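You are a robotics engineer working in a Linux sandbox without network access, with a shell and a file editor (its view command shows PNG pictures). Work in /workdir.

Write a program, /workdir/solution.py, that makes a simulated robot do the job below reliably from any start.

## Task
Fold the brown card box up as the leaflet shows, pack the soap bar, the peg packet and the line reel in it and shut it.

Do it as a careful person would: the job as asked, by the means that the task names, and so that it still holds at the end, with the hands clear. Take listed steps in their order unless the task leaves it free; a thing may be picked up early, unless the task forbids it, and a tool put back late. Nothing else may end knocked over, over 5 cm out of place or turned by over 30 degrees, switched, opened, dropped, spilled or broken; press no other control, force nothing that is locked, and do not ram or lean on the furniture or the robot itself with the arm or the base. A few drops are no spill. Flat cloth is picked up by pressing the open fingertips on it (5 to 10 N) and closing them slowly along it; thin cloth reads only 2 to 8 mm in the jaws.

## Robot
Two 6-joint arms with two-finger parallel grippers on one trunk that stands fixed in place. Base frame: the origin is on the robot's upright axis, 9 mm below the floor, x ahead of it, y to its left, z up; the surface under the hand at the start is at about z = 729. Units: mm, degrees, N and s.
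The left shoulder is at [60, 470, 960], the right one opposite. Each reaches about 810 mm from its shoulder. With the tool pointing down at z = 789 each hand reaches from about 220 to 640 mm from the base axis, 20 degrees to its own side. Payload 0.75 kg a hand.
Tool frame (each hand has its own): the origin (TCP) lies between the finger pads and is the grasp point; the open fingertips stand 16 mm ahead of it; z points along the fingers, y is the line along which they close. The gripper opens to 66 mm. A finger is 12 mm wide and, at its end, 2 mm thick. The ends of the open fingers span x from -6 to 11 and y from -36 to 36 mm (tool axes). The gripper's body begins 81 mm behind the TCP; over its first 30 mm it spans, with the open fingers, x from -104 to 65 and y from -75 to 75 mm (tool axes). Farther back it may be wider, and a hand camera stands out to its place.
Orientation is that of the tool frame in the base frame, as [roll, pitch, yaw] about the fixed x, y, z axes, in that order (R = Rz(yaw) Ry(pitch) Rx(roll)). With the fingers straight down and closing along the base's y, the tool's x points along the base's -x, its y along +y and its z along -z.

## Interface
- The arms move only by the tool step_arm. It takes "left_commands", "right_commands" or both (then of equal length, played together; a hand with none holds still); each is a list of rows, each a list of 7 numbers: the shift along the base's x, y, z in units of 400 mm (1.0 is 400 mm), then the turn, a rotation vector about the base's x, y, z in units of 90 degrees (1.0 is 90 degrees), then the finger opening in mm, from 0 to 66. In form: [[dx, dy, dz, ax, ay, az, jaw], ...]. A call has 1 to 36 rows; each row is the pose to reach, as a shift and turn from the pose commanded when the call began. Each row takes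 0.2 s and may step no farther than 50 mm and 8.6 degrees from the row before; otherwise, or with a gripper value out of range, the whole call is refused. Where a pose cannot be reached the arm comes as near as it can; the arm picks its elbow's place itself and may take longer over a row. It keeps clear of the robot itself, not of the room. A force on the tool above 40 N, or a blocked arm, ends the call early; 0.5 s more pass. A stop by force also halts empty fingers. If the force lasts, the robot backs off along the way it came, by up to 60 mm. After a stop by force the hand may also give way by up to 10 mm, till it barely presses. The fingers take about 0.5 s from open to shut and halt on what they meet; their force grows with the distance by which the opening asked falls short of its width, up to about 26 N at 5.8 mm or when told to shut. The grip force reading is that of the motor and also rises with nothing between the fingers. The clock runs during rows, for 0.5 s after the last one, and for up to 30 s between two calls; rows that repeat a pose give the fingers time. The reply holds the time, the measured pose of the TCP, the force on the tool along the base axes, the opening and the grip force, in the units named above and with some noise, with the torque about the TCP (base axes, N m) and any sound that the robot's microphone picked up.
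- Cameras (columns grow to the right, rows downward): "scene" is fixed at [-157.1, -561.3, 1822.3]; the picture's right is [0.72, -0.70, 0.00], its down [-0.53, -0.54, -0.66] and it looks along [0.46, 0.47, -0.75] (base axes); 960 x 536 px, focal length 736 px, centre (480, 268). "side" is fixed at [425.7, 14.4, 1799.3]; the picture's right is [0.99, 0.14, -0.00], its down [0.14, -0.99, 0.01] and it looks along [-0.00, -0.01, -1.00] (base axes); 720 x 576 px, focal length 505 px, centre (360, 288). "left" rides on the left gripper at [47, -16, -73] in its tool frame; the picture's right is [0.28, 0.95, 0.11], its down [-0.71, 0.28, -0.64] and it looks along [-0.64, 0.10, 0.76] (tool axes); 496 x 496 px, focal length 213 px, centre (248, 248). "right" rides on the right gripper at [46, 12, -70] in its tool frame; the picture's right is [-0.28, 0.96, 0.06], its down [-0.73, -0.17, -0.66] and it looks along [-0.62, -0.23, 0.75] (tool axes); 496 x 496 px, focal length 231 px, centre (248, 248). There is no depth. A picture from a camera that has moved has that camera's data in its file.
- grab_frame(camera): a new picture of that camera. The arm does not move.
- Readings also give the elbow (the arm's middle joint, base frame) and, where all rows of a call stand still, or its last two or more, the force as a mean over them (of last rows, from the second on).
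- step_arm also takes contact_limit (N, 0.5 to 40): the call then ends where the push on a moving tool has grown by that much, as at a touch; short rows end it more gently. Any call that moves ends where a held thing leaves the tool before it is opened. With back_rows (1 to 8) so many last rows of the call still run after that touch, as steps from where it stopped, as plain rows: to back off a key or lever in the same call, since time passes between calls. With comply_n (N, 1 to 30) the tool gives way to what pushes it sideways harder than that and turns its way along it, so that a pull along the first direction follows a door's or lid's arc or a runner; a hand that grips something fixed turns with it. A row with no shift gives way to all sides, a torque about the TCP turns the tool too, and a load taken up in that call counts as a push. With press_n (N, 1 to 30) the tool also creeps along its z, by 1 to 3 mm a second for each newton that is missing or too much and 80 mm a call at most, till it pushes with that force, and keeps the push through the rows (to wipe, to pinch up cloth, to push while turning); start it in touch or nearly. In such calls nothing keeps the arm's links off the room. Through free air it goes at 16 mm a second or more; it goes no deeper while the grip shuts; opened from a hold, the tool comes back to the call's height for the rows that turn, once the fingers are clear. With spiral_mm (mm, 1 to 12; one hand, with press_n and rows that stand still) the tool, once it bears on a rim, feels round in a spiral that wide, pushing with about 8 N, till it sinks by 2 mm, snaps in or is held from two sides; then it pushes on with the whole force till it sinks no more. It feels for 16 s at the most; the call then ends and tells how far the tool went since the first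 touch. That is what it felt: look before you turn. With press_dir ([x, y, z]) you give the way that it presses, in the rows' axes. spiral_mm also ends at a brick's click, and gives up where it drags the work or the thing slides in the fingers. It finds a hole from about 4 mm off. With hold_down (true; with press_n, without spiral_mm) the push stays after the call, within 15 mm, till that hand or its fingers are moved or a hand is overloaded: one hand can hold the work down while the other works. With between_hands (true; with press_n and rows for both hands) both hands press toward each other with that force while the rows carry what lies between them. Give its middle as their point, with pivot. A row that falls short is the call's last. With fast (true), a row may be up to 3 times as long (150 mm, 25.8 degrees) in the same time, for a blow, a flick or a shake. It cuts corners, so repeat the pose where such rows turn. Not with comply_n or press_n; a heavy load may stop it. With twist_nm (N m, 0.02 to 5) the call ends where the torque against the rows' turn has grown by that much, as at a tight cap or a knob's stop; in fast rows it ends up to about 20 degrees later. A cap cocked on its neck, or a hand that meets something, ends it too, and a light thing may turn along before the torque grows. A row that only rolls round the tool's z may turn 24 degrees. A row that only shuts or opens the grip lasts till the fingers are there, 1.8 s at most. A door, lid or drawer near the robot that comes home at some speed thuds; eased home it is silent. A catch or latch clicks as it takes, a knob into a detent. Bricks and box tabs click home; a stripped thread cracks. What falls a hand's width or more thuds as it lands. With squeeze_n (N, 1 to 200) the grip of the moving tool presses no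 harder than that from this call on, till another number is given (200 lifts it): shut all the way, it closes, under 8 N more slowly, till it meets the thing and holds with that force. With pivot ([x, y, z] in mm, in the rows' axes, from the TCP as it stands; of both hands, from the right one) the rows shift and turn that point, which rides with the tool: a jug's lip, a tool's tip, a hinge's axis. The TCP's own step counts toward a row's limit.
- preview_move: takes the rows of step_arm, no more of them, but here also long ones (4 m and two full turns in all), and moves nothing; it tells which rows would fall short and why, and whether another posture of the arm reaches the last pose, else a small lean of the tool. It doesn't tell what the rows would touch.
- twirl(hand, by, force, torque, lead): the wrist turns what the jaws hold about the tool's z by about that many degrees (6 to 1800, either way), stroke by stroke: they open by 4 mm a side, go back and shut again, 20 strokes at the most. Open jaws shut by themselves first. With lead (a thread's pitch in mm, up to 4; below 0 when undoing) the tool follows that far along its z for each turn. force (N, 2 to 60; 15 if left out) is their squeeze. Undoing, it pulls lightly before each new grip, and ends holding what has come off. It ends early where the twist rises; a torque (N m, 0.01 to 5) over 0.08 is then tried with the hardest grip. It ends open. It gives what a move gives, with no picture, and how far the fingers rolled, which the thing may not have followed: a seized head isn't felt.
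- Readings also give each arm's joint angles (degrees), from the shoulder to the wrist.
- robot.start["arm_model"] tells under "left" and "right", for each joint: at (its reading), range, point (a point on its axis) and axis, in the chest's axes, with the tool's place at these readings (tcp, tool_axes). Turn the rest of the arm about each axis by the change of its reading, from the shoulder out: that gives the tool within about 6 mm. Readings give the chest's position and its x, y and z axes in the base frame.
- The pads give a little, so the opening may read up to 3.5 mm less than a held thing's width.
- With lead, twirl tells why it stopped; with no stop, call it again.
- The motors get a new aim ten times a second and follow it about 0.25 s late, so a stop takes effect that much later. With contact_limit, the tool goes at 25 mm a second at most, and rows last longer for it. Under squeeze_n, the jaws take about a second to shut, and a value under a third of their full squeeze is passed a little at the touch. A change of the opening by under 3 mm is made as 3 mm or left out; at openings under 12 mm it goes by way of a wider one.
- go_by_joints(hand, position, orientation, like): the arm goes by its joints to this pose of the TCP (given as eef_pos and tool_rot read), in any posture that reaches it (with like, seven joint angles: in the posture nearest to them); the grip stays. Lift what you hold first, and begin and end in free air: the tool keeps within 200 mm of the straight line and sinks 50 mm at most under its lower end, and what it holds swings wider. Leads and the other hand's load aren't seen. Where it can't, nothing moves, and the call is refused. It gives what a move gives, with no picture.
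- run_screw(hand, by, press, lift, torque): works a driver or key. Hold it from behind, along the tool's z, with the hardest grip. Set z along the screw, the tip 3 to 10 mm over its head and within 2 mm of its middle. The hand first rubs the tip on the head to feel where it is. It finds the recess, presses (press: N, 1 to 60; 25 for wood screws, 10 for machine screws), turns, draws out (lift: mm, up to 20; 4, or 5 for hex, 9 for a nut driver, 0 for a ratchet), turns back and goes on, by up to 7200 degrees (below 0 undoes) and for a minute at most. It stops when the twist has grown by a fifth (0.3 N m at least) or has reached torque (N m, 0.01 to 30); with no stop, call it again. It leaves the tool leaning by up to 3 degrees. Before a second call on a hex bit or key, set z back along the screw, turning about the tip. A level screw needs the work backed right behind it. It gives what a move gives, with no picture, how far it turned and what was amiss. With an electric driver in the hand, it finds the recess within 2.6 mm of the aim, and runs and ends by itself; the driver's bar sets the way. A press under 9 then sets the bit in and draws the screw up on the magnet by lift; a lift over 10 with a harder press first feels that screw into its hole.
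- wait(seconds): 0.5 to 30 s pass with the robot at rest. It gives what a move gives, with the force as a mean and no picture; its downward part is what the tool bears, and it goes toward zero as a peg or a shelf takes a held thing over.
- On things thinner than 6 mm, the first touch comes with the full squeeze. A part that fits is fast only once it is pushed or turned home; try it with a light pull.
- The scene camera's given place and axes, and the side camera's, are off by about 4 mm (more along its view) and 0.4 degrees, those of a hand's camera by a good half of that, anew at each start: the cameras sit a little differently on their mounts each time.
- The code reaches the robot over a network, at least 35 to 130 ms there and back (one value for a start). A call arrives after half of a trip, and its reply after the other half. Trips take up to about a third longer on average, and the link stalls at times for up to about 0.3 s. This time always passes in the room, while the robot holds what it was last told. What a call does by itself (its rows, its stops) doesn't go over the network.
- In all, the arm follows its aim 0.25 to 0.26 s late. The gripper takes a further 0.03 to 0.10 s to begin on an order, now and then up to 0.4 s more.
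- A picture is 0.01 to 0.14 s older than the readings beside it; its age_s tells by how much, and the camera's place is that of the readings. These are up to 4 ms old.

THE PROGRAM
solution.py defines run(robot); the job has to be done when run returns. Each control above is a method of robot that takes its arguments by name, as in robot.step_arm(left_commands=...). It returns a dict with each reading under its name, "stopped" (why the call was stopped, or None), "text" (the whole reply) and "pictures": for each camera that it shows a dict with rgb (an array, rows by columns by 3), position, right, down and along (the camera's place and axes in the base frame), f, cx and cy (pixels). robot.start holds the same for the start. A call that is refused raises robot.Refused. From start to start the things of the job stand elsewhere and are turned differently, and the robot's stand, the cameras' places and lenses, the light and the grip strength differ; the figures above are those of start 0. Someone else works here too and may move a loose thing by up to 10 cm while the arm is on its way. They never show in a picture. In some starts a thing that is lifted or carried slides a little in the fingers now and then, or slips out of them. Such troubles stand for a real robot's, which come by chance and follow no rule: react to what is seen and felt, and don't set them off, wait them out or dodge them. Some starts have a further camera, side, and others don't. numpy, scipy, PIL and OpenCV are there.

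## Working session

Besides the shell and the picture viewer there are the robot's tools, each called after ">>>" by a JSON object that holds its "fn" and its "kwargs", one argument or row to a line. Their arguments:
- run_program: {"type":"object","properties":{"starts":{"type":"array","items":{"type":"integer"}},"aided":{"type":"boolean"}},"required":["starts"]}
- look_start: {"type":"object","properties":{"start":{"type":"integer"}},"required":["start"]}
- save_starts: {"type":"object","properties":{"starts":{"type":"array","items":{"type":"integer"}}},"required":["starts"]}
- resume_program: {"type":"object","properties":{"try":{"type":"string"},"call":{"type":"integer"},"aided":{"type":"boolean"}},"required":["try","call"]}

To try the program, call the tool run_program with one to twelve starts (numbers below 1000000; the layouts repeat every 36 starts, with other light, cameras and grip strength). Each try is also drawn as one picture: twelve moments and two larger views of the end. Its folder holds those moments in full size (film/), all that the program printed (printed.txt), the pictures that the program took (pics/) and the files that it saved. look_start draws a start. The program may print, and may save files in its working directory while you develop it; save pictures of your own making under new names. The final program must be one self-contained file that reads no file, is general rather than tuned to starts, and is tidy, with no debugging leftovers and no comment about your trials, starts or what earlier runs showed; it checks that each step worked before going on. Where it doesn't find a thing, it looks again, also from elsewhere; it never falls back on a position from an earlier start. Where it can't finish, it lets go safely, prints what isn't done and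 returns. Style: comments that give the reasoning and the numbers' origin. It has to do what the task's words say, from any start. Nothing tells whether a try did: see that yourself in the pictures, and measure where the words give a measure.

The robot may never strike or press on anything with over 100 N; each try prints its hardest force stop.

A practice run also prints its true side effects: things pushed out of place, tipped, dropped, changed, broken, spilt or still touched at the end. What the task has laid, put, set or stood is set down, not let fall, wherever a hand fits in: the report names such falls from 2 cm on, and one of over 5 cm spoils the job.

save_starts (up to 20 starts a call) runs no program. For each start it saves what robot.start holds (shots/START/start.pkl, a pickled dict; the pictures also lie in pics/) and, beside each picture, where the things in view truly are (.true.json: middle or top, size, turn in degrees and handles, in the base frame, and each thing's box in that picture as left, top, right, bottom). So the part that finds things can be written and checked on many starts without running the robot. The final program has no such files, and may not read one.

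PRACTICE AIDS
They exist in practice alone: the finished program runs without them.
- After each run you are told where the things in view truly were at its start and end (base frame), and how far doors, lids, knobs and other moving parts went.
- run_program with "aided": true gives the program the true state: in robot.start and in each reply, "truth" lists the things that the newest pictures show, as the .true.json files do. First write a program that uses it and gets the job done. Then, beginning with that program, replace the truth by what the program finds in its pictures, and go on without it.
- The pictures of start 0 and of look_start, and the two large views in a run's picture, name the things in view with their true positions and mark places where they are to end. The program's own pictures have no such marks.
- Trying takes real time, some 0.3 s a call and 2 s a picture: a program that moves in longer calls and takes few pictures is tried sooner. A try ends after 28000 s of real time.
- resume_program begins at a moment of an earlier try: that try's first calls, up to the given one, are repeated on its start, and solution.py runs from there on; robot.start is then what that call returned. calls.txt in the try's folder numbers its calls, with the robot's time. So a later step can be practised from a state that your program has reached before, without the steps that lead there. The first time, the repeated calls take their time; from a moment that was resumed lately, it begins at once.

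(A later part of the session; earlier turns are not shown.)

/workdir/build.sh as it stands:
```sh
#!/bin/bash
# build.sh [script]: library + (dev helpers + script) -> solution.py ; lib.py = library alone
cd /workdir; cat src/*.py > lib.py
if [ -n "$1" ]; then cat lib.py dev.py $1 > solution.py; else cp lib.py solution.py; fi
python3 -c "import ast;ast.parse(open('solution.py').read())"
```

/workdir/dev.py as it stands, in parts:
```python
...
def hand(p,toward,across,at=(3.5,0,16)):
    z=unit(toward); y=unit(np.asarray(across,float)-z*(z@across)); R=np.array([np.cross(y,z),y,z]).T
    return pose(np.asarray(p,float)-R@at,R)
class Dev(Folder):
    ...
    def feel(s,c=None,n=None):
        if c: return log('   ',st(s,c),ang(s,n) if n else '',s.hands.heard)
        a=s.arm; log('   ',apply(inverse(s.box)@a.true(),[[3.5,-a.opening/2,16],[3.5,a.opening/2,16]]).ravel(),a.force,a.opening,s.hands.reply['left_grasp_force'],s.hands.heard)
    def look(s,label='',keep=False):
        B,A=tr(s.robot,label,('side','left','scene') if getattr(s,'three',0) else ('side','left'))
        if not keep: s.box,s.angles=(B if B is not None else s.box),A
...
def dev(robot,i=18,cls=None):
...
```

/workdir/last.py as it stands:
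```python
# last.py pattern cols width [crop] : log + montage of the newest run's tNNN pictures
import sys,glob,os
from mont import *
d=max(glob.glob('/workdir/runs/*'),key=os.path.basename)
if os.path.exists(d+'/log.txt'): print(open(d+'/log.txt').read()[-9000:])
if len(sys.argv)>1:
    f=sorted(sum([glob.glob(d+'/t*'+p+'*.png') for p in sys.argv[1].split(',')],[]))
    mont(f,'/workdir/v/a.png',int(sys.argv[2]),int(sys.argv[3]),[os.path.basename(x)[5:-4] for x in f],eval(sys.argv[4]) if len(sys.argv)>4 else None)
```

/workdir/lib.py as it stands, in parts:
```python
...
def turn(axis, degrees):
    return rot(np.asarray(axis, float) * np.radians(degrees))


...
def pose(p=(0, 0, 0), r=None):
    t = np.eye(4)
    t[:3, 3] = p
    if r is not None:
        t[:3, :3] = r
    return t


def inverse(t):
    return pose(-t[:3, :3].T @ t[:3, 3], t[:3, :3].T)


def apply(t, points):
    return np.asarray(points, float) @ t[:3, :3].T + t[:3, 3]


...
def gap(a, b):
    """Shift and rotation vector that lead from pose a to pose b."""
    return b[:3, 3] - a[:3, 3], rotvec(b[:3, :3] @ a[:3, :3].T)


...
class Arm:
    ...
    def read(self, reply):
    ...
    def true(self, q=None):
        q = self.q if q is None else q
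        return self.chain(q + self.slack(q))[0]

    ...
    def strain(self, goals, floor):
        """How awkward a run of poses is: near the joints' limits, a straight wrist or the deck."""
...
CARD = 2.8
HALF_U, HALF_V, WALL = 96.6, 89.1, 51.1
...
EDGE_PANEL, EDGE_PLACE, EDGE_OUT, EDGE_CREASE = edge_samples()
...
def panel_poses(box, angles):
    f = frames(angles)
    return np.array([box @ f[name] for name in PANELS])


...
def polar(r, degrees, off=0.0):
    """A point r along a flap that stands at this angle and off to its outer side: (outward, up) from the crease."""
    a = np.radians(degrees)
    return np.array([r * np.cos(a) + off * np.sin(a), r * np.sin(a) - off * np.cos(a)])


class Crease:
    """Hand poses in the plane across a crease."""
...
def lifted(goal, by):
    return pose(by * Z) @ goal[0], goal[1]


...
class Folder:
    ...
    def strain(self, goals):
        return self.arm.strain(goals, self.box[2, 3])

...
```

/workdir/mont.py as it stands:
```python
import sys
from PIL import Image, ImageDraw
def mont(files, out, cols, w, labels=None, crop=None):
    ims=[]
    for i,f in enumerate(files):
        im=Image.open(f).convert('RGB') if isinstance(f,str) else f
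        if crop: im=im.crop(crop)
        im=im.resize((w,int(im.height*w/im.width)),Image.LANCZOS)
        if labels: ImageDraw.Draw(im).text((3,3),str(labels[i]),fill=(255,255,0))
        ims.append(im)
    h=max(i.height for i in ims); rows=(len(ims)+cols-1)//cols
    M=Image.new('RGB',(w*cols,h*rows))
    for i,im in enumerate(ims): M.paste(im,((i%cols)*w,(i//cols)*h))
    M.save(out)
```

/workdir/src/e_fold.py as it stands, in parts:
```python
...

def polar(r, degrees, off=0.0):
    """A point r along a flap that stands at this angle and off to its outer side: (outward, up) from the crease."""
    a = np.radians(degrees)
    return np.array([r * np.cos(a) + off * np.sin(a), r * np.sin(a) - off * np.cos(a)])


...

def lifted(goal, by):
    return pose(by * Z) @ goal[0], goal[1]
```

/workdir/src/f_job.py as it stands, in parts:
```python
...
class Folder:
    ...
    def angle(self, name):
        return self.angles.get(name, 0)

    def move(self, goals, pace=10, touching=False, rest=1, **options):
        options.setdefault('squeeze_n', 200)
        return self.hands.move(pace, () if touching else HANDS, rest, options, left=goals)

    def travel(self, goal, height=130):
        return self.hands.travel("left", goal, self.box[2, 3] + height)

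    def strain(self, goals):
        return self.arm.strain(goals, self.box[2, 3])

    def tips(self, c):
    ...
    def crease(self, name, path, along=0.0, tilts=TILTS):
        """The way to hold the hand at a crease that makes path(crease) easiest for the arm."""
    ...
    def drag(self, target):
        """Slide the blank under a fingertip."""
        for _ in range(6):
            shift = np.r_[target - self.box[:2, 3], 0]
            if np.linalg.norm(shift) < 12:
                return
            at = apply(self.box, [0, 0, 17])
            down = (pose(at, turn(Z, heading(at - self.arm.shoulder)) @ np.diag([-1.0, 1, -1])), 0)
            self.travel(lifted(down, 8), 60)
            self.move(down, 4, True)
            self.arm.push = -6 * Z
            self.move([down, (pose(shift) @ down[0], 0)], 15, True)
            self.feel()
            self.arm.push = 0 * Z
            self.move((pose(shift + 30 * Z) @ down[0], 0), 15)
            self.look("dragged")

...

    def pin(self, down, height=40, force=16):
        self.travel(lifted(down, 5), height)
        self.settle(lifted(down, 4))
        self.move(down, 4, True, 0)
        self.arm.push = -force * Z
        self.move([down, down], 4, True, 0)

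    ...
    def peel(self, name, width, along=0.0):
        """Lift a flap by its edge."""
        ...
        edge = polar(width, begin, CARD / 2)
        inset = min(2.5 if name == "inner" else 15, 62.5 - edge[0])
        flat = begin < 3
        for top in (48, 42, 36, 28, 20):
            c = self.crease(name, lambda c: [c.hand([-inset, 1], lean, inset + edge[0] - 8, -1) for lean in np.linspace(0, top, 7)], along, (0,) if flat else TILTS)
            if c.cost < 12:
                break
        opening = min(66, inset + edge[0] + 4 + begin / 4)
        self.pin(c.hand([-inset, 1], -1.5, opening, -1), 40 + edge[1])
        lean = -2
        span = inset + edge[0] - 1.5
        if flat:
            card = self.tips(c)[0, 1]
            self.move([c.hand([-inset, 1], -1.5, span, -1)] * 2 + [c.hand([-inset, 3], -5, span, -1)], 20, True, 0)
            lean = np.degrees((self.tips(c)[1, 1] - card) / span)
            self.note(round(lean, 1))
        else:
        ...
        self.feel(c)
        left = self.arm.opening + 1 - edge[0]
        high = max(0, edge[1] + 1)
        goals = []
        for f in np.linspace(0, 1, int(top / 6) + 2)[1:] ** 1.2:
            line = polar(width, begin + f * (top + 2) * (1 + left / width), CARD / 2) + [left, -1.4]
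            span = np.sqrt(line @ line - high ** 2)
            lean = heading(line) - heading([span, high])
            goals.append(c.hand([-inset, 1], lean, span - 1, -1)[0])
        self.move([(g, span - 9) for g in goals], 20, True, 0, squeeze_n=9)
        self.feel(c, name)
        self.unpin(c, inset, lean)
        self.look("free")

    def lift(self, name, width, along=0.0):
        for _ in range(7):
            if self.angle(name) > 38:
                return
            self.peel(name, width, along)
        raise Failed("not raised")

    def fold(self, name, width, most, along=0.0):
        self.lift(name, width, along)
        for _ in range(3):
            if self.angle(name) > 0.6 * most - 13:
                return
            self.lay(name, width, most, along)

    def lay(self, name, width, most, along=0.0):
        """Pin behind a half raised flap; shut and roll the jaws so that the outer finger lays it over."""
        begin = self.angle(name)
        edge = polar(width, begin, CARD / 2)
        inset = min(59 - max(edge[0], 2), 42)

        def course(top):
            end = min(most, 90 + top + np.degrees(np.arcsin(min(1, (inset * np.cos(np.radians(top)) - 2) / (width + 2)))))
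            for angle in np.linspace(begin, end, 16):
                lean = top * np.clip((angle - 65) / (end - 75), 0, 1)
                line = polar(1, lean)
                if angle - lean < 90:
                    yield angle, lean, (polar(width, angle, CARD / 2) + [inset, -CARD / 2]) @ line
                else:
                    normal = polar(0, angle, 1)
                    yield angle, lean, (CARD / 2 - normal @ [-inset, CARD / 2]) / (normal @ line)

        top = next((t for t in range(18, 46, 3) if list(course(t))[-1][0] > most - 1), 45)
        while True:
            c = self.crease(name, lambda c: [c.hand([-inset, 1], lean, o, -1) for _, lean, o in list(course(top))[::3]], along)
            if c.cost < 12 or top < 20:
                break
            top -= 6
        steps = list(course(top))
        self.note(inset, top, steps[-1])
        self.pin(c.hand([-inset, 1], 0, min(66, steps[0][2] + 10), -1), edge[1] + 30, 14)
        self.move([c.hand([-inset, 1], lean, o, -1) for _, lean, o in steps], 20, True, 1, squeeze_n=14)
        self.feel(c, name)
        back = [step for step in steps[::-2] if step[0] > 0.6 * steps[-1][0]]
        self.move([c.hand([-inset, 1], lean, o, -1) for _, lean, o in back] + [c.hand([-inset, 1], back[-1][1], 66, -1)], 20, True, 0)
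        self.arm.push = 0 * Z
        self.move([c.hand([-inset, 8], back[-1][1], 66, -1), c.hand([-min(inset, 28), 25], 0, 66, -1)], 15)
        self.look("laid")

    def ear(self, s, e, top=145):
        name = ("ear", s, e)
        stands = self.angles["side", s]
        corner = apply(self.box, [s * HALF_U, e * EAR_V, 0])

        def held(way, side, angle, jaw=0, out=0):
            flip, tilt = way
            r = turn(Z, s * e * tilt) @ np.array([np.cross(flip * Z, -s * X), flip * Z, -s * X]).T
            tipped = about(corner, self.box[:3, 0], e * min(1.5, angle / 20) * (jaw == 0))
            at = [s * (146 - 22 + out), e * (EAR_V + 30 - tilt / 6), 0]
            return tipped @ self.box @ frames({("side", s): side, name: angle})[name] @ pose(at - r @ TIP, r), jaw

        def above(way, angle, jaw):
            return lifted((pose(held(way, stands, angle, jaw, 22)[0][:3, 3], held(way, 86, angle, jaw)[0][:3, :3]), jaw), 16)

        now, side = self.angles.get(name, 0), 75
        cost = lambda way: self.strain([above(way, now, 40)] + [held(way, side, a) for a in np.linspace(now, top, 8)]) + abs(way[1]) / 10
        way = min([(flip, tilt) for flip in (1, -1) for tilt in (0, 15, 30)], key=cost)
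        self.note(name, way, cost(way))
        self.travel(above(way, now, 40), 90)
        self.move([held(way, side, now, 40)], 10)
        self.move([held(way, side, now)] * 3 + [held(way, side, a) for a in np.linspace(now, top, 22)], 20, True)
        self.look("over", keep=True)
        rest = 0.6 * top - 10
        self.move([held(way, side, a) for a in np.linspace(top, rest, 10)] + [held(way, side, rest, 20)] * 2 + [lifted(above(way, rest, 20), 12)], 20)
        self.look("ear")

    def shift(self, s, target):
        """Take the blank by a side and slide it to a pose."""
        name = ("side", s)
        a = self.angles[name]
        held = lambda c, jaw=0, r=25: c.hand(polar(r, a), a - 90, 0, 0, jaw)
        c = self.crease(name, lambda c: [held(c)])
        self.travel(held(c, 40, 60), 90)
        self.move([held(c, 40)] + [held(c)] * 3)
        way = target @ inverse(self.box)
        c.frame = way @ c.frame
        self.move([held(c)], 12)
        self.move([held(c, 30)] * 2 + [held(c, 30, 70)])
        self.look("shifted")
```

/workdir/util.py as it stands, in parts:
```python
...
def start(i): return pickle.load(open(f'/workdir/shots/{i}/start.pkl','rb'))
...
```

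View /workdir/v/a.png

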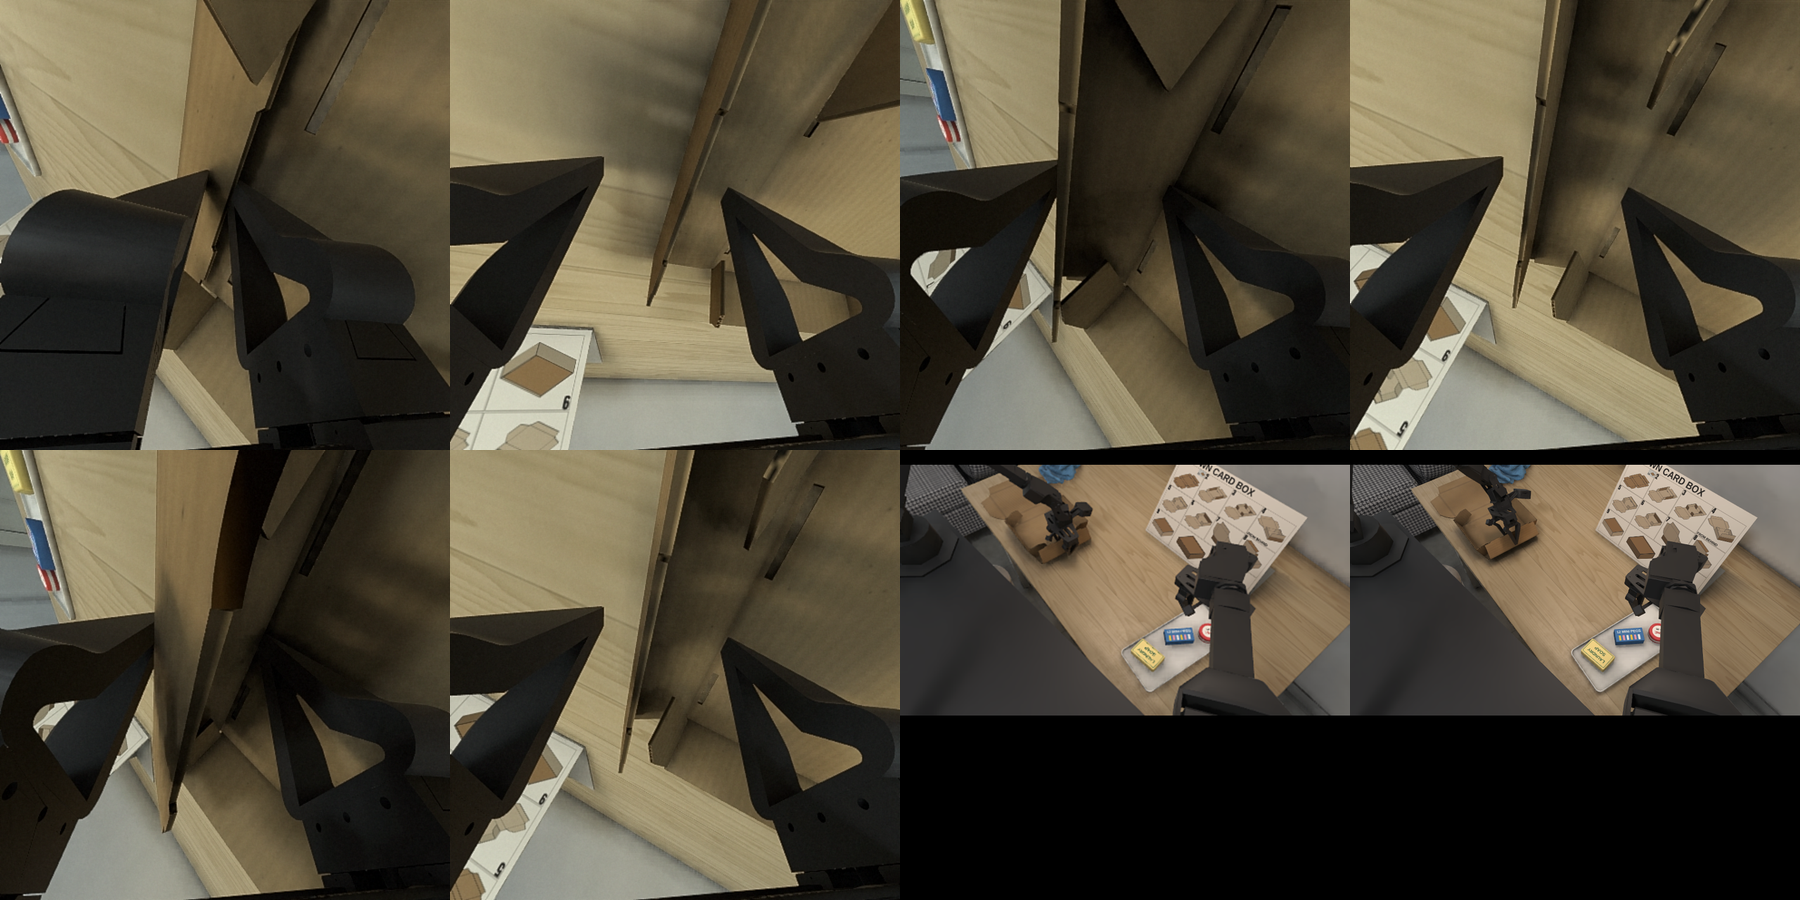

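```bash
cd /workdir
python3 - <<'E'
s=open('src/f_job.py').read()
b=s.index("    def shift(")
s=s[:b]+'''    def tuck(self, last=205, drift=8):
        """Take the inner wall across its width, roll it over the ears and shut the jaws on the double wall."""
        front = self.angle("front")
        slope = front + self.angle("top") + self.angle("inner")
        first = max(slope - 186, -48)

        def held(c, wall, inner, lean, away, jaw=None, spare=0, depth=10):
            apex = polar(WALL + 6.8, wall) - [away, 0]
            edge = apex + polar(49.7, inner)
            line = polar(1, lean)
            span = (apex - edge) @ line + CARD
            tip = edge + polar(depth, lean - 90) - spare * line
            tip[1] = max(tip[1], 12)
            return c.hand(tip, lean, span + 2 * spare, -1, span - 9 if jaw is None else jaw)

        def roll(c):
            return [held(c, front + (90 - front) * min(1, 1.15 * f), slope + (last - slope) * f, first + (last - slope) * f, drift * f) for f in np.linspace(0, 1, 13)]

        c = self.crease("front", roll)
        self.travel(held(c, front, slope, first, 0, 66, 7, -12), 120)
        self.move([held(c, front, slope, first, 0, 66, 7)])
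        self.feel(c, "front")
        self.move([held(c, front, slope, first, 0)] * 3, 20, True, 0, squeeze_n=9)
        self.feel(c, "front")
        for k in range(4):
            self.move(roll(c)[1 + 3 * k:4 + 3 * k], 20, True, 0, squeeze_n=9)
            self.feel(c, "front")
        lean = first + last - slope
        for k in range(4):
            self.move([held(c, 90, last + (270 - last) * f, lean * max(0, 1 - 1.3 * f), drift + 5 * min(1, 3 * f)) for f in (3 * k + np.arange(1, 4)) / 12], 20, True, 0, squeeze_n=9)
            self.feel(c, "front")
        self.move([held(c, 90, 270, 0, drift + 5, 0)] * 3, 20, True)
        self.feel(c, "front")
        self.look("tucked", keep=True)
        self.arm.push = -15 * Z
        self.move([lifted(held(c, 90, 270, 0, drift + 5, 0), -3)] * 3, 20, True)
        self.feel(c, "front")
        self.arm.push = 0 * Z
        self.move([c.hand([-drift - 8, 14], 0, 0), c.hand([-drift - 8, 14], 0, 30), c.hand([-drift - 8, 14], 0, 30), c.hand([-drift - 8, 80], 0, 30)])
        self.look("free")

'''+s[b:]
open('src/f_job.py','w').write(s)
E
cat > x/f1.py <<'E'
def main(robot):
    J=dev(robot); J.look('begin')
    if J.fake:
        J.box=pose([418,327,720]); J.look=lambda l,keep=False:J.angles.update({n:{'free':47}.get(l,70) for n in (('side',1),('side',-1),'front')},inner=85); J.look('free')
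    J.peel('front',59.3)
    J.tuck()
E
./build.sh x/f1.py; python3 fake.py 18; cat /tmp/fk/log.txt | grep -E "#|FAIL"
```

```text
18 ok 22 36
  # crease front 0.3 (0, -1)
  # crease front 3.5 (0, -1)
```

>>> {"fn": "resume_program", "kwargs": {
  "try": "043_start18",
  "call": 252,
  "aided": true
}}

```text
start 18: the program ran to its end; ended at 454 s after 44 calls; force stops 0; side effects: none; picture: runs/044_start18/film.png
truly, at the start (base frame, mm): brown card box middle [392.0, 46.0, 720.0], turned -4.0 degrees; soap bar middle [319.0, -212.0, 734.0], turned 91.0 degrees; brown card box inside top [392.0, 48.0, 721.0], turned -4.0 degrees; peg packet middle [422.0, -238.0, 734.0], turned -42.0 degrees; line reel middle [489.0, -291.0, 734.0], turned 123.0 degrees; small white tray middle [406.0, -248.0, 725.0], turned -103.0 degrees; brown card box inner wall middle [381.0, -126.0, 720.0], turned to -0.0 degrees (shut 90.0, open 0.0); brown card box left side middle [270.0, 54.0, 720.0], turned to 0.0 degrees (shut 90.0, open 0.0); brown card box wall top middle [382.0, -97.0, 720.0], turned to -0.0 degrees (shut 90.0, open 0.0); brown card box back wall middle [399.0, 161.0, 720.0], turned to -0.0 degrees (shut 90.0, open 0.0); brown card box left back ear middle [278.0, 168.0, 720.0], turned to 0.0 degrees (shut 90.0, open 0.0); brown card box front wall middle [384.0, -69.0, 720.0], turned to -0.0 degrees (shut 90.0, open 0.0); brown card box left front ear middle [263.0, -61.0, 720.0], turned to -0.0 degrees (shut 90.0, open 0.0); brown card box right side middle [514.0, 38.0, 720.0], turned to 0.0 degrees (shut 90.0, open 0.0); brown card box right front ear middle [506.0, -77.0, 720.0], turned to -0.0 degrees (shut 90.0, open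 0.0); brown card box right back ear middle [521.0, 152.0, 720.0], turned to 0.0 degrees (shut 90.0, open 0.0)
truly, at the end (base frame, mm): brown card box middle [439.0, 460.0, 720.0], turned -9.0 degrees; soap bar middle [319.0, -212.0, 734.0], turned 91.0 degrees; brown card box inside top [440.0, 462.0, 721.0], turned -9.0 degrees; peg packet middle [422.0, -238.0, 734.0], turned -42.0 degrees; line reel middle [489.0, -291.0, 734.0], turned 123.0 degrees; brown card box inner wall middle [418.0, 323.0, 762.0], turned to 84.8 degrees (shut 90.0, open 0.0); brown card box front wall middle [422.0, 348.0, 728.0], turned to 17.9 degrees (shut 90.0, open 0.0); brown card box right front ear middle [506.0, 354.0, 755.0], turned to 72.1 degrees (shut 90.0, open 0.0); brown card box left front ear middle [346.0, 381.0, 754.0], turned to 76.7 degrees (shut 90.0, open 0.0); brown card box right side middle [545.0, 444.0, 743.0], turned to 64.7 degrees (shut 90.0, open 0.0); brown card box left side middle [334.0, 476.0, 744.0], turned to 67.2 degrees (shut 90.0, open 0.0); small white tray middle [406.0, -248.0, 725.0], turned -103.0 degrees; brown card box right back ear middle [535.0, 539.0, 755.0], turned to 75.2 degrees (shut 90.0, open 0.0); brown card box left back ear middle [373.0, 564.0, 754.0], turned to 76.2 degrees (shut 90.0, open 0.0); brown card box back wall middle [457.0, 573.0, 720.0], turned to -0.2 degrees (shut 90.0, open 0.0); brown card box lid middle [473.0, 682.0, 720.0], turned to 0.1 degrees (shut 90.0, open 0.0)
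truly, parts that move: brown card box inner wall turns from 90 (shut) to 0 (open) degrees: -0 at the start, -0 to 154.9 on the way, 84.8 at the end; brown card box left side turns from 90 (shut) to 0 (open) degrees: 0 at the start, 0 to 70.9 on the way, 67.2 at the end; brown card box wall top turns from 90 (shut) to 0 (open) degrees: -0 at the start, -0.2 to 13.9 on the way, 0.8 at the end; brown card box back wall turns from 90 (shut) to 0 (open) degrees: -0 at the start, -0.4 to -0 on the way, -0.2 at the end; brown card box left back ear turns from 90 (shut) to 0 (open) degrees: 0 at the start, 0 to 77 on the way, 76.2 at the end; brown card box front wall turns from 90 (shut) to 0 (open) degrees: -0 at the start, -0.1 to 99.6 on the way, 17.9 at the end; brown card box left front ear turns from 90 (shut) to 0 (open) degrees: -0 at the start, -0 to 122.7 on the way, 76.7 at the end; brown card box right side turns from 90 (shut) to 0 (open) degrees: 0 at the start, 0 to 69.4 on the way, 64.7 at the end
```

```bash
cd /workdir && python3 last.py
```

```text
resumed 409_83_53_154 [409.4  83.   52.9 154.3]
252 begin [429.3 375.4 719.9] yaw -8.8 tilt 0 front=34.1 top=1.5 inner=82.6 s-=68.1 e--=77.3 e-+=76.6 s+=60.8 e+-=72.6 e++=75.6
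  # crease front 0.2 (0, -1)
    in -12.2,1.6 out 39.7,-0.5 (-0.7) F [ 2.7 -0.9 21.8] o 52.0 g 3.8  
    in -11.9,3.5 out 15.0,31.8 (64.7) F [-5.4 -1.1 21.6] o 39.1 g 0.1 [99.6, 0.9, 65.0] 
264 free [431.  389.9 719.9] yaw -8.7 tilt 0 front=47.9 top=0.9 inner=71.3 s-=67.2 e--=77.3 e-+=76.4 s+=64.5 e+-=72.6 e++=75.4
  # crease front 0.4 (0, -1)
    in 2.6,85.5 out 46.7,36.9 (38.4) F [ 1.6 -2.3  3.8] o 65.6 g 0.1 [47.9, 0.9, 71.3] 
    in 6.5,78.6 out 40.0,41.4 (46.0) F [-2.2  2.   2.6] o 50.0 g 0.0 [46.1, 0.8, 72.3] 
    in -10.1,71.0 out 27.5,51.9 (62.1) F [ 8.4 -7.  -6.1] o 42.2 g 0.0 [42.0, 0.4, 74.7] 
    in -28.4,60.4 out 13.6,56.4 (76.5) F [ 9.6 -5.2 -4.7] o 42.2 g 0.5 [43.0, 0.5, 78.4] 
    in -40.8,46.9 out 0.1,58.3 (89.9) F [ 1.4 -0.6  2.8] o 42.5 g 0.2 [43.5, 0.6, 84.9] 
    in -41.6,32.4 out -7.6,57.9 (97.5) F [-7.7 -0.7  4.9] o 42.5 g 0.0 [43.4, 0.8, 90.2] 
    in -38.6,20.8 out -0.2,38.9 (90.3) F [ 6.5 -2.5 -2.6] o 42.5 g 0.9 [22.4, 2.1, 109.7] 
    in -32.3,14.3 out -1.9,21.4 (95.0) F [-1.  -0.4 -4.9] o 31.3 g 0.2 [25.8, 1.3, 87.6] 
    in -25.0,14.2 out -5.3,14.7 (109.7) F [-7.3  1.8  6.3] o 19.7 g 6.2 [19.2, 3.1, 86.5] 
    in -20.4,14.0 out -2.7,14.1 (100.8) F [-7.3  4.2  5.2] o 17.7 g 8.1 [17.9, 3.6, 86.5] 
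    in -12.9,13.9 out -7.8,13.9 (119.1) F [-4.8  2.7  5.7] o 5.1 g 32.3 [13.5, 5.9, 80.4] 
289 tucked [440.  453.6 720.1] yaw -8.2 tilt 0 front=13.5 top=5.9 inner=80.4 s-=67.2 e--=76.8 e-+=76.2 s+=64.7 e+-=72.2 e++=75.3
    in -13.2,3.0 out -8.1,3.0 (159.7) F [ 1.2 -1.2  6.5] o 5.1 g 33.3 [1.4, 9.7, 88.3] 
294 free [439.2 460.  720. ] yaw -8.8 tilt 0 front=17.9 top=0.8 inner=84.8 s-=67.2 e--=76.7 e-+=76.2 s+=64.7 e+-=72.1 e++=75.2
```

```bash
cd /workdir && python3 -c "
from mont import *
import glob
f=sorted(glob.glob('runs/044_start18/pics/*left*.png'))[1:9]
mont(f,'v/a.png',4,400,None,None)"
```

```text
(no output)
```

View /workdir/v/a.png

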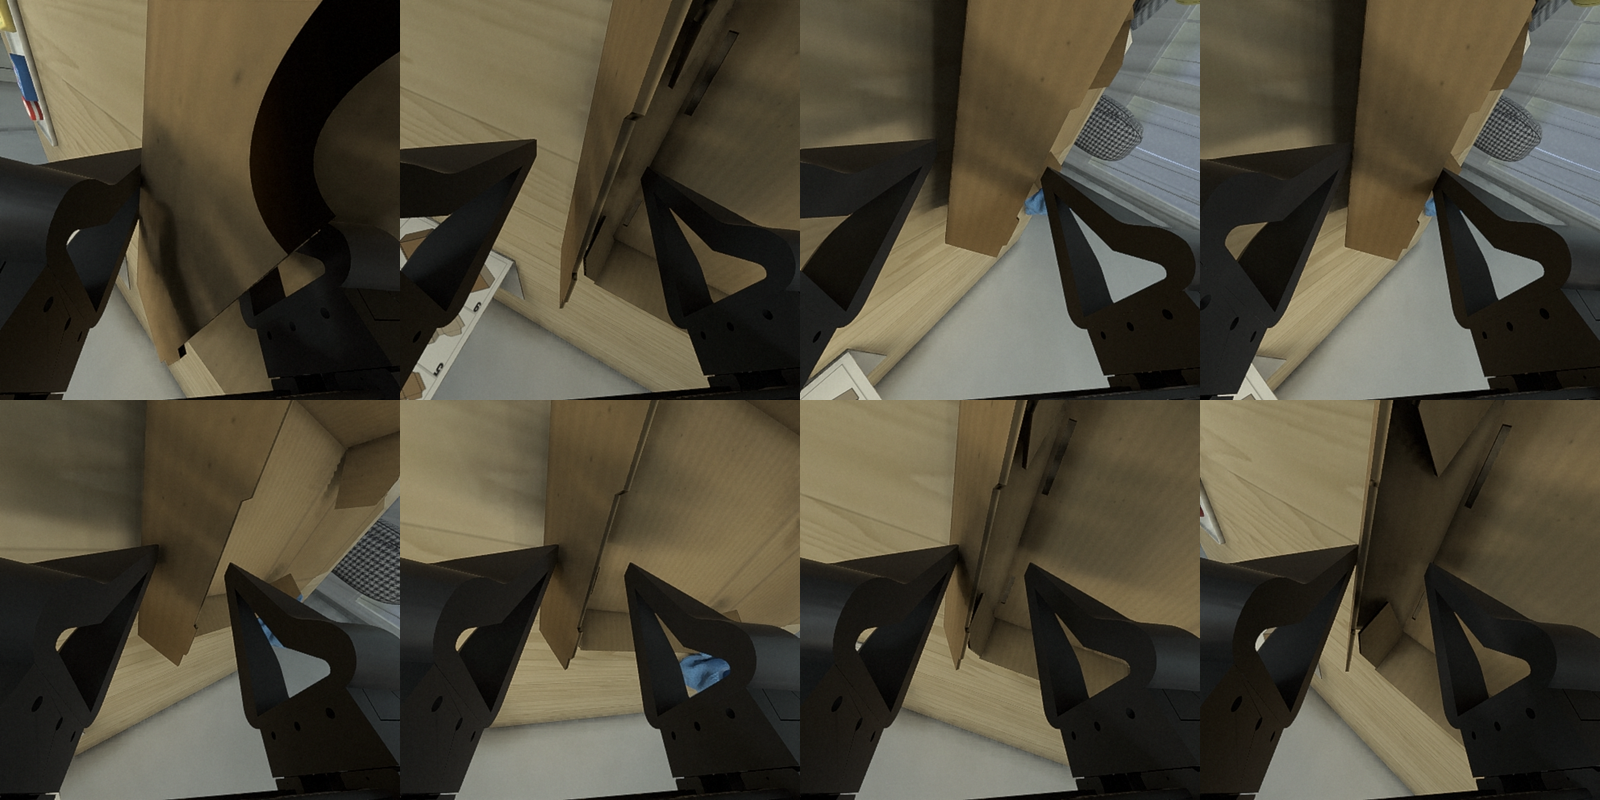

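```bash
cd /workdir
python3 - <<'E'
from lib import *
import pickle
st=pickle.load(open('shots/18/start.pkl','rb')); A=Arm(st,'left')
def path(c,front=50,slope=108,last=205):
    first=slope-184; out=[]
    for f in np.linspace(0,1,8):
        apex=polar(57.9,front+(90-front)*f)-[15*f,0]; edge=apex+polar(49.7,slope+(last-slope)*f); lean=first+(last-slope)*f
        out.append(c.hand(edge+polar(10,lean-90),lean,52,-1))
    return out
for yaw in (-20,0,20):
  print('yaw',yaw)
  for y in (300,330,360,400):
    row=[]
    for x in (300,330,360,390,420):
        B=pose([x,y,720],turn(Z,yaw))
        row.append(min((round(A.strain(path(Crease(B,{},'front',0,t,f)),720)+abs(t)/5),t,f) for t in (0,-10,10,-20,20) for f in (1,-1)))
    print(y,row)
E
```

```text
yaw -20
300 [(26, -10, -1), (15, 0, -1), (16, 0, -1), (18, 0, -1), (21, 0, -1)]
330 [(22, -10, -1), (11, 0, -1), (12, 0, -1), (14, 0, -1), (16, 0, -1)]
360 [(18, -10, -1), (9, 0, -1), (9, 0, -1), (11, 0, -1), (13, 0, -1)]
400 [(18, -10, -1), (9, 0, -1), (9, 0, -1), (9, 0, -1), (9, 0, -1)]
yaw 0
300 [(25, 10, -1), (32, 20, -1), (34, 20, -1), (121, 0, -1), (121, 0, -1)]
330 [(18, 0, -1), (21, 0, -1), (25, 10, -1), (32, 20, -1), (121, 0, -1)]
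360 [(14, 0, -1), (16, 0, -1), (19, 0, -1), (24, 10, -1), (30, 20, -1)]
400 [(10, 0, -1), (12, 0, -1), (14, 0, -1), (17, 0, -1), (20, 0, -1)]
yaw 20
300 [(121, 0, -1), (121, 0, -1), (121, 0, -1), (119, 0, -1), (117, 0, -1)]
330 [(103, 20, 1), (121, 0, -1), (121, 0, -1), (121, 0, -1), (121, 0, -1)]
360 [(25, 10, -1), (35, 20, 1), (121, 0, -1), (121, 0, -1), (121, 0, -1)]
400 [(16, 0, -1), (20, 0, -1), (26, 10, -1), (34, 20, -1), (121, 0, -1)]
```

```bash
cd /workdir
python3 - <<'E'
s=open('src/e_fold.py').read()
a=s.index("HULL ="); b=s.index("def polar")
s=s[:a]+'''BLOCKS = np.array([[[-15, 15], [-75, 75], [-100, -75]], [[-115, -35], [-30, 30], [-145, -93]], [[30, 67], [-25, 25], [-97, -73]], [[-35, 35], [-35, 35], [-170, -100]]], float)
HULL = np.array([[x, y, z] for xs, ys, zs in BLOCKS for x in xs for y in ys for z in zs])


'''+s[b:]
open('src/e_fold.py','w').write(s)
s=open('src/f_job.py').read()
s=s.replace('''        return self.arm.strain(goals, self.box[2, 3])
''','''        t = panel_poses(self.box, self.angles)[EDGE_PANEL]
        rim = np.einsum("nij,nj->ni", t[:, :3, :3], EDGE_PLACE) + t[:, :3, 3]
        p = np.concatenate([apply(inverse(goal), rim) for goal, _ in goals])[:, None]
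        room = np.maximum(BLOCKS[..., 0] - p, p - BLOCKS[..., 1]).max(2).min()
        return self.arm.strain(goals, self.box[2, 3]) + 3 * max(0, 5 - room)
''')
s=s.replace("inset = min(59 - max(edge[0], 2), 42)","inset = min(60 - max(edge[0], 2), 50)")
s=s.replace("def ear(self, s, e, top=145)","def ear(self, s, e, top=115)")
s=s.replace("first = max(slope - 186, -48)","first = max(slope - 184, -66)")
s=s.replace("self.move([held(c, front, slope, first, 0)] * 3, 20, True, 0, squeeze_n=9)","self.move([held(c, front, slope, first, 0)] * 7, 20, True, 0, squeeze_n=14)")
s=s.replace("self.move(roll(c)[1 + 3 * k:4 + 3 * k], 20, True, 0, squeeze_n=9)","self.move(roll(c)[1 + 3 * k:4 + 3 * k], 20, True, 0, squeeze_n=14)")
s=s.replace("def tuck(self, last=205, drift=8)","def tuck(self, last=205, drift=15)")
open('src/f_job.py','w').write(s)
E
cat > x/f1.py <<'E'
def main(robot):
    J=dev(robot); J.look('begin')
    if J.fake:
        J.box=pose([408,340,720]); J.look=lambda l,keep=False:J.angles.update({n:{'free':47}.get(l,80) for n in (('side',1),('side',-1),'inner')}); J.look('free')
    for s in (-1,1): J.fold(('side',s),WALL,150)
    J.shift(1,pose([408,335,J.box[2,3]]))
    for e in (1,-1):
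        for s in (1,-1): J.ear(s,e)
    J.fold('inner',49.7,130)
    J.lift('front',59.3)
    J.shift(1,pose([365,365,J.box[2,3]],turn(Z,-6)))
E
./build.sh x/f1.py; python3 fake.py 18; cat /tmp/fk/log.txt | grep -E "#|FAIL"|cut -c1-100|head -12
```

```text
18 ok 83 177
  # crease s- 2.6 (-10, -1)
  # 24.125988618539488 42 (np.float64(149.45658919510876), np.float64(42.0), np.float64(13.056177802
  # crease s+ 0.3 (0, 1)
  # e++ (-1, 0) 0.0
  # e-+ (-1, 30) 3.0
  # e+- (1, 0) 2.619886350380739
  # e-- (1, 30) 3.0
  # crease front 0.2 (0, -1)
  # -6.1
  # crease front 0.2 (0, -1)
  # -6.1
  # crease front 0.2 (0, -1)
```

>>> {"fn": "resume_program", "kwargs": {
  "try": "027_start18",
  "call": 12,
  "aided": true
}}

```text
start 18: the program ran to its end; ended at 124 s after 74 calls; force stops 1, the hardest at 49 N; side effects: gift box left side is still touched; picture: runs/045_start18/film.png
truly, at the start (base frame, mm): brown card box middle [392.0, 46.0, 720.0], turned -4.0 degrees; soap bar middle [319.0, -212.0, 734.0], turned 91.0 degrees; brown card box inside top [392.0, 48.0, 721.0], turned -4.0 degrees; peg packet middle [422.0, -238.0, 734.0], turned -42.0 degrees; line reel middle [489.0, -291.0, 734.0], turned 123.0 degrees; small white tray middle [406.0, -248.0, 725.0], turned -103.0 degrees; brown card box inner wall middle [381.0, -126.0, 720.0], turned to -0.0 degrees (shut 90.0, open 0.0); brown card box left side middle [270.0, 54.0, 720.0], turned to 0.0 degrees (shut 90.0, open 0.0); brown card box wall top middle [382.0, -97.0, 720.0], turned to -0.0 degrees (shut 90.0, open 0.0); brown card box back wall middle [399.0, 161.0, 720.0], turned to -0.0 degrees (shut 90.0, open 0.0); brown card box left back ear middle [278.0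, 168.0, 720.0], turned to 0.0 degrees (shut 90.0, open 0.0); brown card box front wall middle [384.0, -69.0, 720.0], turned to -0.0 degrees (shut 90.0, open 0.0); brown card box left front ear middle [263.0, -61.0, 720.0], turned to -0.0 degrees (shut 90.0, open 0.0); brown card box right side middle [514.0, 38.0, 720.0], turned to 0.0 degrees (shut 90.0, open 0.0); brown card box right front ear middle [506.0, -77.0, 720.0], turned to -0.0 degrees (shut 90.0, open 0.0); brown card box right back ear middle [521.0, 152.0, 720.0], turned to 0.0 degrees (shut 90.0, open 0.0)
truly, at the end (base frame, mm): brown card box middle [624.0, 369.0, 720.0], turned 24.0 degrees; soap bar middle [319.0, -212.0, 734.0], turned 91.0 degrees; brown card box inside top [624.0, 370.0, 721.0], turned 24.0 degrees; peg packet middle [422.0, -238.0, 734.0], turned -42.0 degrees; line reel middle [489.0, -291.0, 734.0], turned 123.0 degrees; brown card box left side middle [531.0, 328.0, 745.0], turned to 77.2 degrees (shut 90.0, open 0.0); brown card box left front ear middle [577.0, 222.0, 745.0], turned to -0.8 degrees (shut 90.0, open 0.0); brown card box left back ear middle [484.0, 432.0, 745.0], turned to -0.8 degrees (shut 90.0, open 0.0); brown card box front wall middle [670.0, 264.0, 720.0], turned to 0.0 degrees (shut 90.0, open 0.0); brown card box wall top middle [682.0, 237.0, 720.0], turned to -0.0 degrees (shut 90.0, open 0.0); brown card box back wall middle [578.0, 474.0, 720.0], turned to -0.0 degrees (shut 90.0, open 0.0); brown card box inner wall middle [694.0, 211.0, 720.0], turned to 0.0 degrees (shut 90.0, open 0.0); brown card box right side middle [736.0, 418.0, 720.0], turned to 0.0 degrees (shut 90.0, open 0.0); brown card box right front ear middle [782.0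, 313.0, 720.0], turned to 0.0 degrees (shut 90.0, open 0.0); brown card box right back ear middle [690.0, 523.0, 720.0], turned to 0.5 degrees (shut 90.0, open 0.0); brown card box left lid wing middle [430.0, 532.0, 720.0], turned to 0.1 degrees (shut 90.0, open 0.0)
truly, parts that move: brown card box inner wall turns from 90 (shut) to 0 (open) degrees: -0 at the start, -0 to -0 on the way, 0 at the end; brown card box left side turns from 90 (shut) to 0 (open) degrees: 0 at the start, 0 to 139 on the way, 77.2 at the end; brown card box wall top turns from 90 (shut) to 0 (open) degrees: -0 at the start, -0 to -0 on the way, -0 at the end; brown card box back wall turns from 90 (shut) to 0 (open) degrees: -0 at the start, -0 to -0 on the way, -0 at the end; brown card box left back ear turns from 90 (shut) to 0 (open) degrees: 0 at the start, -7.4 to 0.1 on the way, -0.8 at the end; brown card box front wall turns from 90 (shut) to 0 (open) degrees: -0 at the start, -0 to 0.3 on the way, 0 at the end; brown card box left front ear turns from 90 (shut) to 0 (open) degrees: -0 at the start, -7.4 to 0.1 on the way, -0.8 at the end; brown card box right side turns from 90 (shut) to 0 (open) degrees: 0 at the start, 0 to 0.1 on the way, 0 at the end
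MOVE 76.7 stopped in row 6 (left hand): the force on the tool passed its limit at 49 N (the readings are from after the stop); the commanded pose is now the measured one []
```

```bash
cd /workdir && python3 last.py | sed 's/np.float64//g' | cut -c1-150
```

```text
resumed 22_80_58_153 [ 22.1  80.1  57.7 152.8]
12 begin [408.  340.3 720. ] yaw -7.5 tilt 0 
  # crease s- 10.9 (0, -1)
  # -4.5
    in -11.1,1.5 out 49.6,-3.4 (-3.9) F [-2.9 -0.  21.3] o 60.9 g 8.0  
    in -10.7,3.5 out 24.3,43.3 (60.7) F [-14.    3.6  29.5] o 53.0 g 7.2 62.7 
25 free [420.1 339.3 719.9] yaw -6.4 tilt 0 s-=28.5
  # crease s- 3.8 (-10, -1)
    in -13.9,1.6 out 42.2,-0.7 (-1.0) F [-4.4  2.  21.4] o 56.1 g 6.7  
    in -15.0,2.8 out 9.0,27.3 (71.7) F [-6.2  1.2 21.9] o 34.3 g 0.1 104.3 
38 free [420. 341. 720.] yaw -6.7 tilt 0 s-=51.0
  # crease s- 3.2 (-10, -1)
  # 26.753723671313544 39 ((149.72541803916272), (39.0), (14.625109773125766))
    in -23.6,3.2 out -12.4,12.2 (135.6) F [-13.    4.   30.2] o 14.3 g 10.1 139.0 
50 laid [429.7 339.2 719.9] yaw -6.2 tilt 0 s-=71.0
  # crease s- 2.0 (-10, -1)
  # 42.03974130140025 18 ((150.0), (18.0), (28.537418761919398))
    in -38.9,2.1 out -9.7,11.9 (129.0) F [-14.7   2.6  25.3] o 30.9 g 8.1 135.6 
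60 laid [434.6 338.6 719.9] yaw -6.0 tilt 0 s-=74.6 e--=-1.1 e-+=-1.1
  # crease s- 0.2 (0, -1)
  # 45.080348830496305 18 ((150.0), (18.0), (30.58318926643901))
    in -41.5,2.1 out -9.9,12.8 (127.9) F [-13.6   3.7  24.7] o 33.3 g 8.1 136.6 
71 laid [439.7 337.1 720. ] yaw -5.9 tilt 0 s-=77.0 e--=-0.8 e-+=-0.8
  # crease s+ 7.2 (0, 1)
  # -0.8
    in -5.6,1.8 out 51.5,1.6 (1.8) F [14.3 -3.  11.1] o 57.1 g 5.6  
    in -7.5,-0.5 out 37.5,14.9 (21.7) F [13.5 -4.2  8. ] o 47.6 g 0.0 0.0 
84 free [624.2 368.9 720. ] yaw 23.8 tilt 0 s-=77.2 e--=-0.8 e-+=-0.8
FAILED the left arm does not reach [734. 413. 741.]
```

```bash
cd /workdir
python3 - <<'E'
s=open('src/e_fold.py').read()
s=s.replace('''

def lifted(''','''
    def pinned(self, inset, lean, opening, jaw=None, up=0):
        """The inner fingertip on the card; as the hand leans, the tip rolls onto its 2 mm thick back."""
        return self.hand([-inset, 1 + up + 2.5 * np.sin(np.radians(max(0, lean)))], lean, opening, -1, jaw)


def lifted(''')
open('src/e_fold.py','w').write(s)
s=open('src/f_job.py').read()
import re
s=s.replace("c.hand([-inset, 1], lean, o, -1)","c.pinned(inset, lean, o)")
s=s.replace("c.hand([-inset, 1], lean, span - 1, -1)[0]","c.pinned(inset, lean, span - 1)[0]")
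s=s.replace("c.hand([-inset, 1], back[-1][1], 66, -1)","c.pinned(inset, back[-1][1], 66)")
s=s.replace("edge[1] + 30, 14)","11)").replace(", 40 + edge[1])",")")
s=s.replace("def pin(self, down, height=40, force=16):\n        self.travel(lifted(down, 5), height)","def pin(self, down, force=16):\n        self.travel(lifted(down, 5))")
s=s.replace("self.travel(lifted(down, 8), 60)","self.travel(lifted(down, 8))").replace("now, 40), 90)","now, 40))").replace("7, -12), 120)","7, -12))").replace("40, 60), 90)","40, 60))")
a=s.index("    def travel("); b=s.index("        p = np.concatenate([apply(inverse(goal), rim)")
s=s[:a]+'''    def rim(self):
        t = panel_poses(self.box, self.angles)[EDGE_PANEL]
        return np.einsum("nij,nj->ni", t[:, :3, :3], EDGE_PLACE) + t[:, :3, 3]

    def travel(self, goal):
        shift, spin = gap(self.arm.true(), goal[0])
        near = np.linalg.norm(shift[:2]) < 25 and abs(spin[2]) < 0.3
        return self.hands.travel("left", goal, 0 if near else self.rim()[:, 2].max() + 45)

    def strain(self, goals):
        rim = self.rim()
'''+s[b:]
s=s.replace("if self.angle(name) > 0.6 * most - 13","if self.angle(name) > 0.6 * most - 14")
s=s.replace("if step[0] > 0.6 * steps[-1][0]]","if step[0] > 0.5 * steps[-1][0]]")
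open('src/f_job.py','w').write(s)
E
sed -i "s/WALL,150/WALL,147/" x/f1.py
./build.sh x/f1.py; python3 fake.py 18
```

```text
18 ok 83 179
```

>>> {"fn": "resume_program", "kwargs": {
  "try": "027_start18",
  "call": 12,
  "aided": true
}}

```text
start 18: the program ran to its end; ended at 516 s after 344 calls; force stops 0; side effects: none; picture: runs/046_start18/film.png
truly, at the start (base frame, mm): brown card box middle [392.0, 46.0, 720.0], turned -4.0 degrees; soap bar middle [319.0, -212.0, 734.0], turned 91.0 degrees; brown card box inside top [392.0, 48.0, 721.0], turned -4.0 degrees; peg packet middle [422.0, -238.0, 734.0], turned -42.0 degrees; line reel middle [489.0, -291.0, 734.0], turned 123.0 degrees; small white tray middle [406.0, -248.0, 725.0], turned -103.0 degrees; brown card box inner wall middle [381.0, -126.0, 720.0], turned to -0.0 degrees (shut 90.0, open 0.0); brown card box left side middle [270.0, 54.0, 720.0], turned to 0.0 degrees (shut 90.0, open 0.0); brown card box wall top middle [382.0, -97.0, 720.0], turned to -0.0 degrees (shut 90.0, open 0.0); brown card box back wall middle [399.0, 161.0, 720.0], turned to -0.0 degrees (shut 90.0, open 0.0); brown card box left back ear middle [278.0, 168.0, 720.0], turned to 0.0 degrees (shut 90.0, open 0.0); brown card box front wall middle [384.0, -69.0, 720.0], turned to -0.0 degrees (shut 90.0, open 0.0); brown card box left front ear middle [263.0, -61.0, 720.0], turned to -0.0 degrees (shut 90.0, open 0.0); brown card box right side middle [514.0, 38.0, 720.0], turned to 0.0 degrees (shut 90.0, open 0.0); brown card box right front ear middle [506.0, -77.0, 720.0], turned to -0.0 degrees (shut 90.0, open 0.0); brown card box right back ear middle [521.0, 152.0, 720.0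], turned to 0.0 degrees (shut 90.0, open 0.0)
truly, at the end (base frame, mm): brown card box middle [411.0, 474.0, 720.0], turned -8.0 degrees; soap bar middle [319.0, -212.0, 734.0], turned 91.0 degrees; brown card box inside top [411.0, 476.0, 721.0], turned -8.0 degrees; peg packet middle [422.0, -238.0, 734.0], turned -42.0 degrees; line reel middle [489.0, -291.0, 734.0], turned 123.0 degrees; brown card box front wall middle [395.0, 361.0, 720.0], turned to 0.0 degrees (shut 90.0, open 0.0); brown card box wall top middle [391.0, 332.0, 720.0], turned to 0.0 degrees (shut 90.0, open 0.0); brown card box inner wall middle [388.0, 305.0, 728.0], turned to 19.0 degrees (shut 90.0, open 0.0); brown card box right front ear middle [481.0, 363.0, 754.0], turned to 59.0 degrees (shut 90.0, open 0.0); brown card box left front ear middle [319.0, 385.0, 751.0], turned to 59.7 degrees (shut 90.0, open 0.0); brown card box right side middle [517.0, 459.0, 743.0], turned to 64.9 degrees (shut 90.0, open 0.0); brown card box left side middle [309.0, 488.0, 745.0], turned to 75.1 degrees (shut 90.0, open 0.0); brown card box right back ear middle [509.0, 562.0, 753.0], turned to 59.5 degrees (shut 90.0, open 0.0); brown card box left back ear middle [346.0, 584.0, 751.0], turned to 59.4 degrees (shut 90.0, open 0.0); brown card box back wall middle [427.0, 588.0, 720.0], turned to -0.1 degrees (shut 90.0, open 0.0); small white tray middle [406.0, -248.0, 725.0], turned -103.0 degrees
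truly, parts that move: brown card box inner wall turns from 90 (shut) to 0 (open) degrees: -0 at the start, -0.1 to 102.2 on the way, 19 at the end; brown card box left side turns from 90 (shut) to 0 (open) degrees: 0 at the start, 0 to 134.4 on the way, 75.1 at the end; brown card box wall top turns from 90 (shut) to 0 (open) degrees: -0 at the start, -4.9 to 12.3 on the way, 0 at the end; brown card box back wall turns from 90 (shut) to 0 (open) degrees: -0 at the start, -0.5 to 0.2 on the way, -0.1 at the end; brown card box left back ear turns from 90 (shut) to 0 (open) degrees: 0 at the start, -0.4 to 114.8 on the way, 59.4 at the end; brown card box front wall turns from 90 (shut) to 0 (open) degrees: -0 at the start, -1.9 to 0.6 on the way, 0 at the end; brown card box left front ear turns from 90 (shut) to 0 (open) degrees: -0 at the start, -0.4 to 115.3 on the way, 59.7 at the end; brown card box right side turns from 90 (shut) to 0 (open) degrees: 0 at the start, 0 to 126.4 on the way, 64.9 at the end
MOVE 145.3 stopped in row 10 (left hand): the held thing left the tool; the commanded pose is now the measured one []
MOVE 146.8 stopped in row 2 (left hand): the held thing left the tool; the commanded pose is now the measured one []
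```

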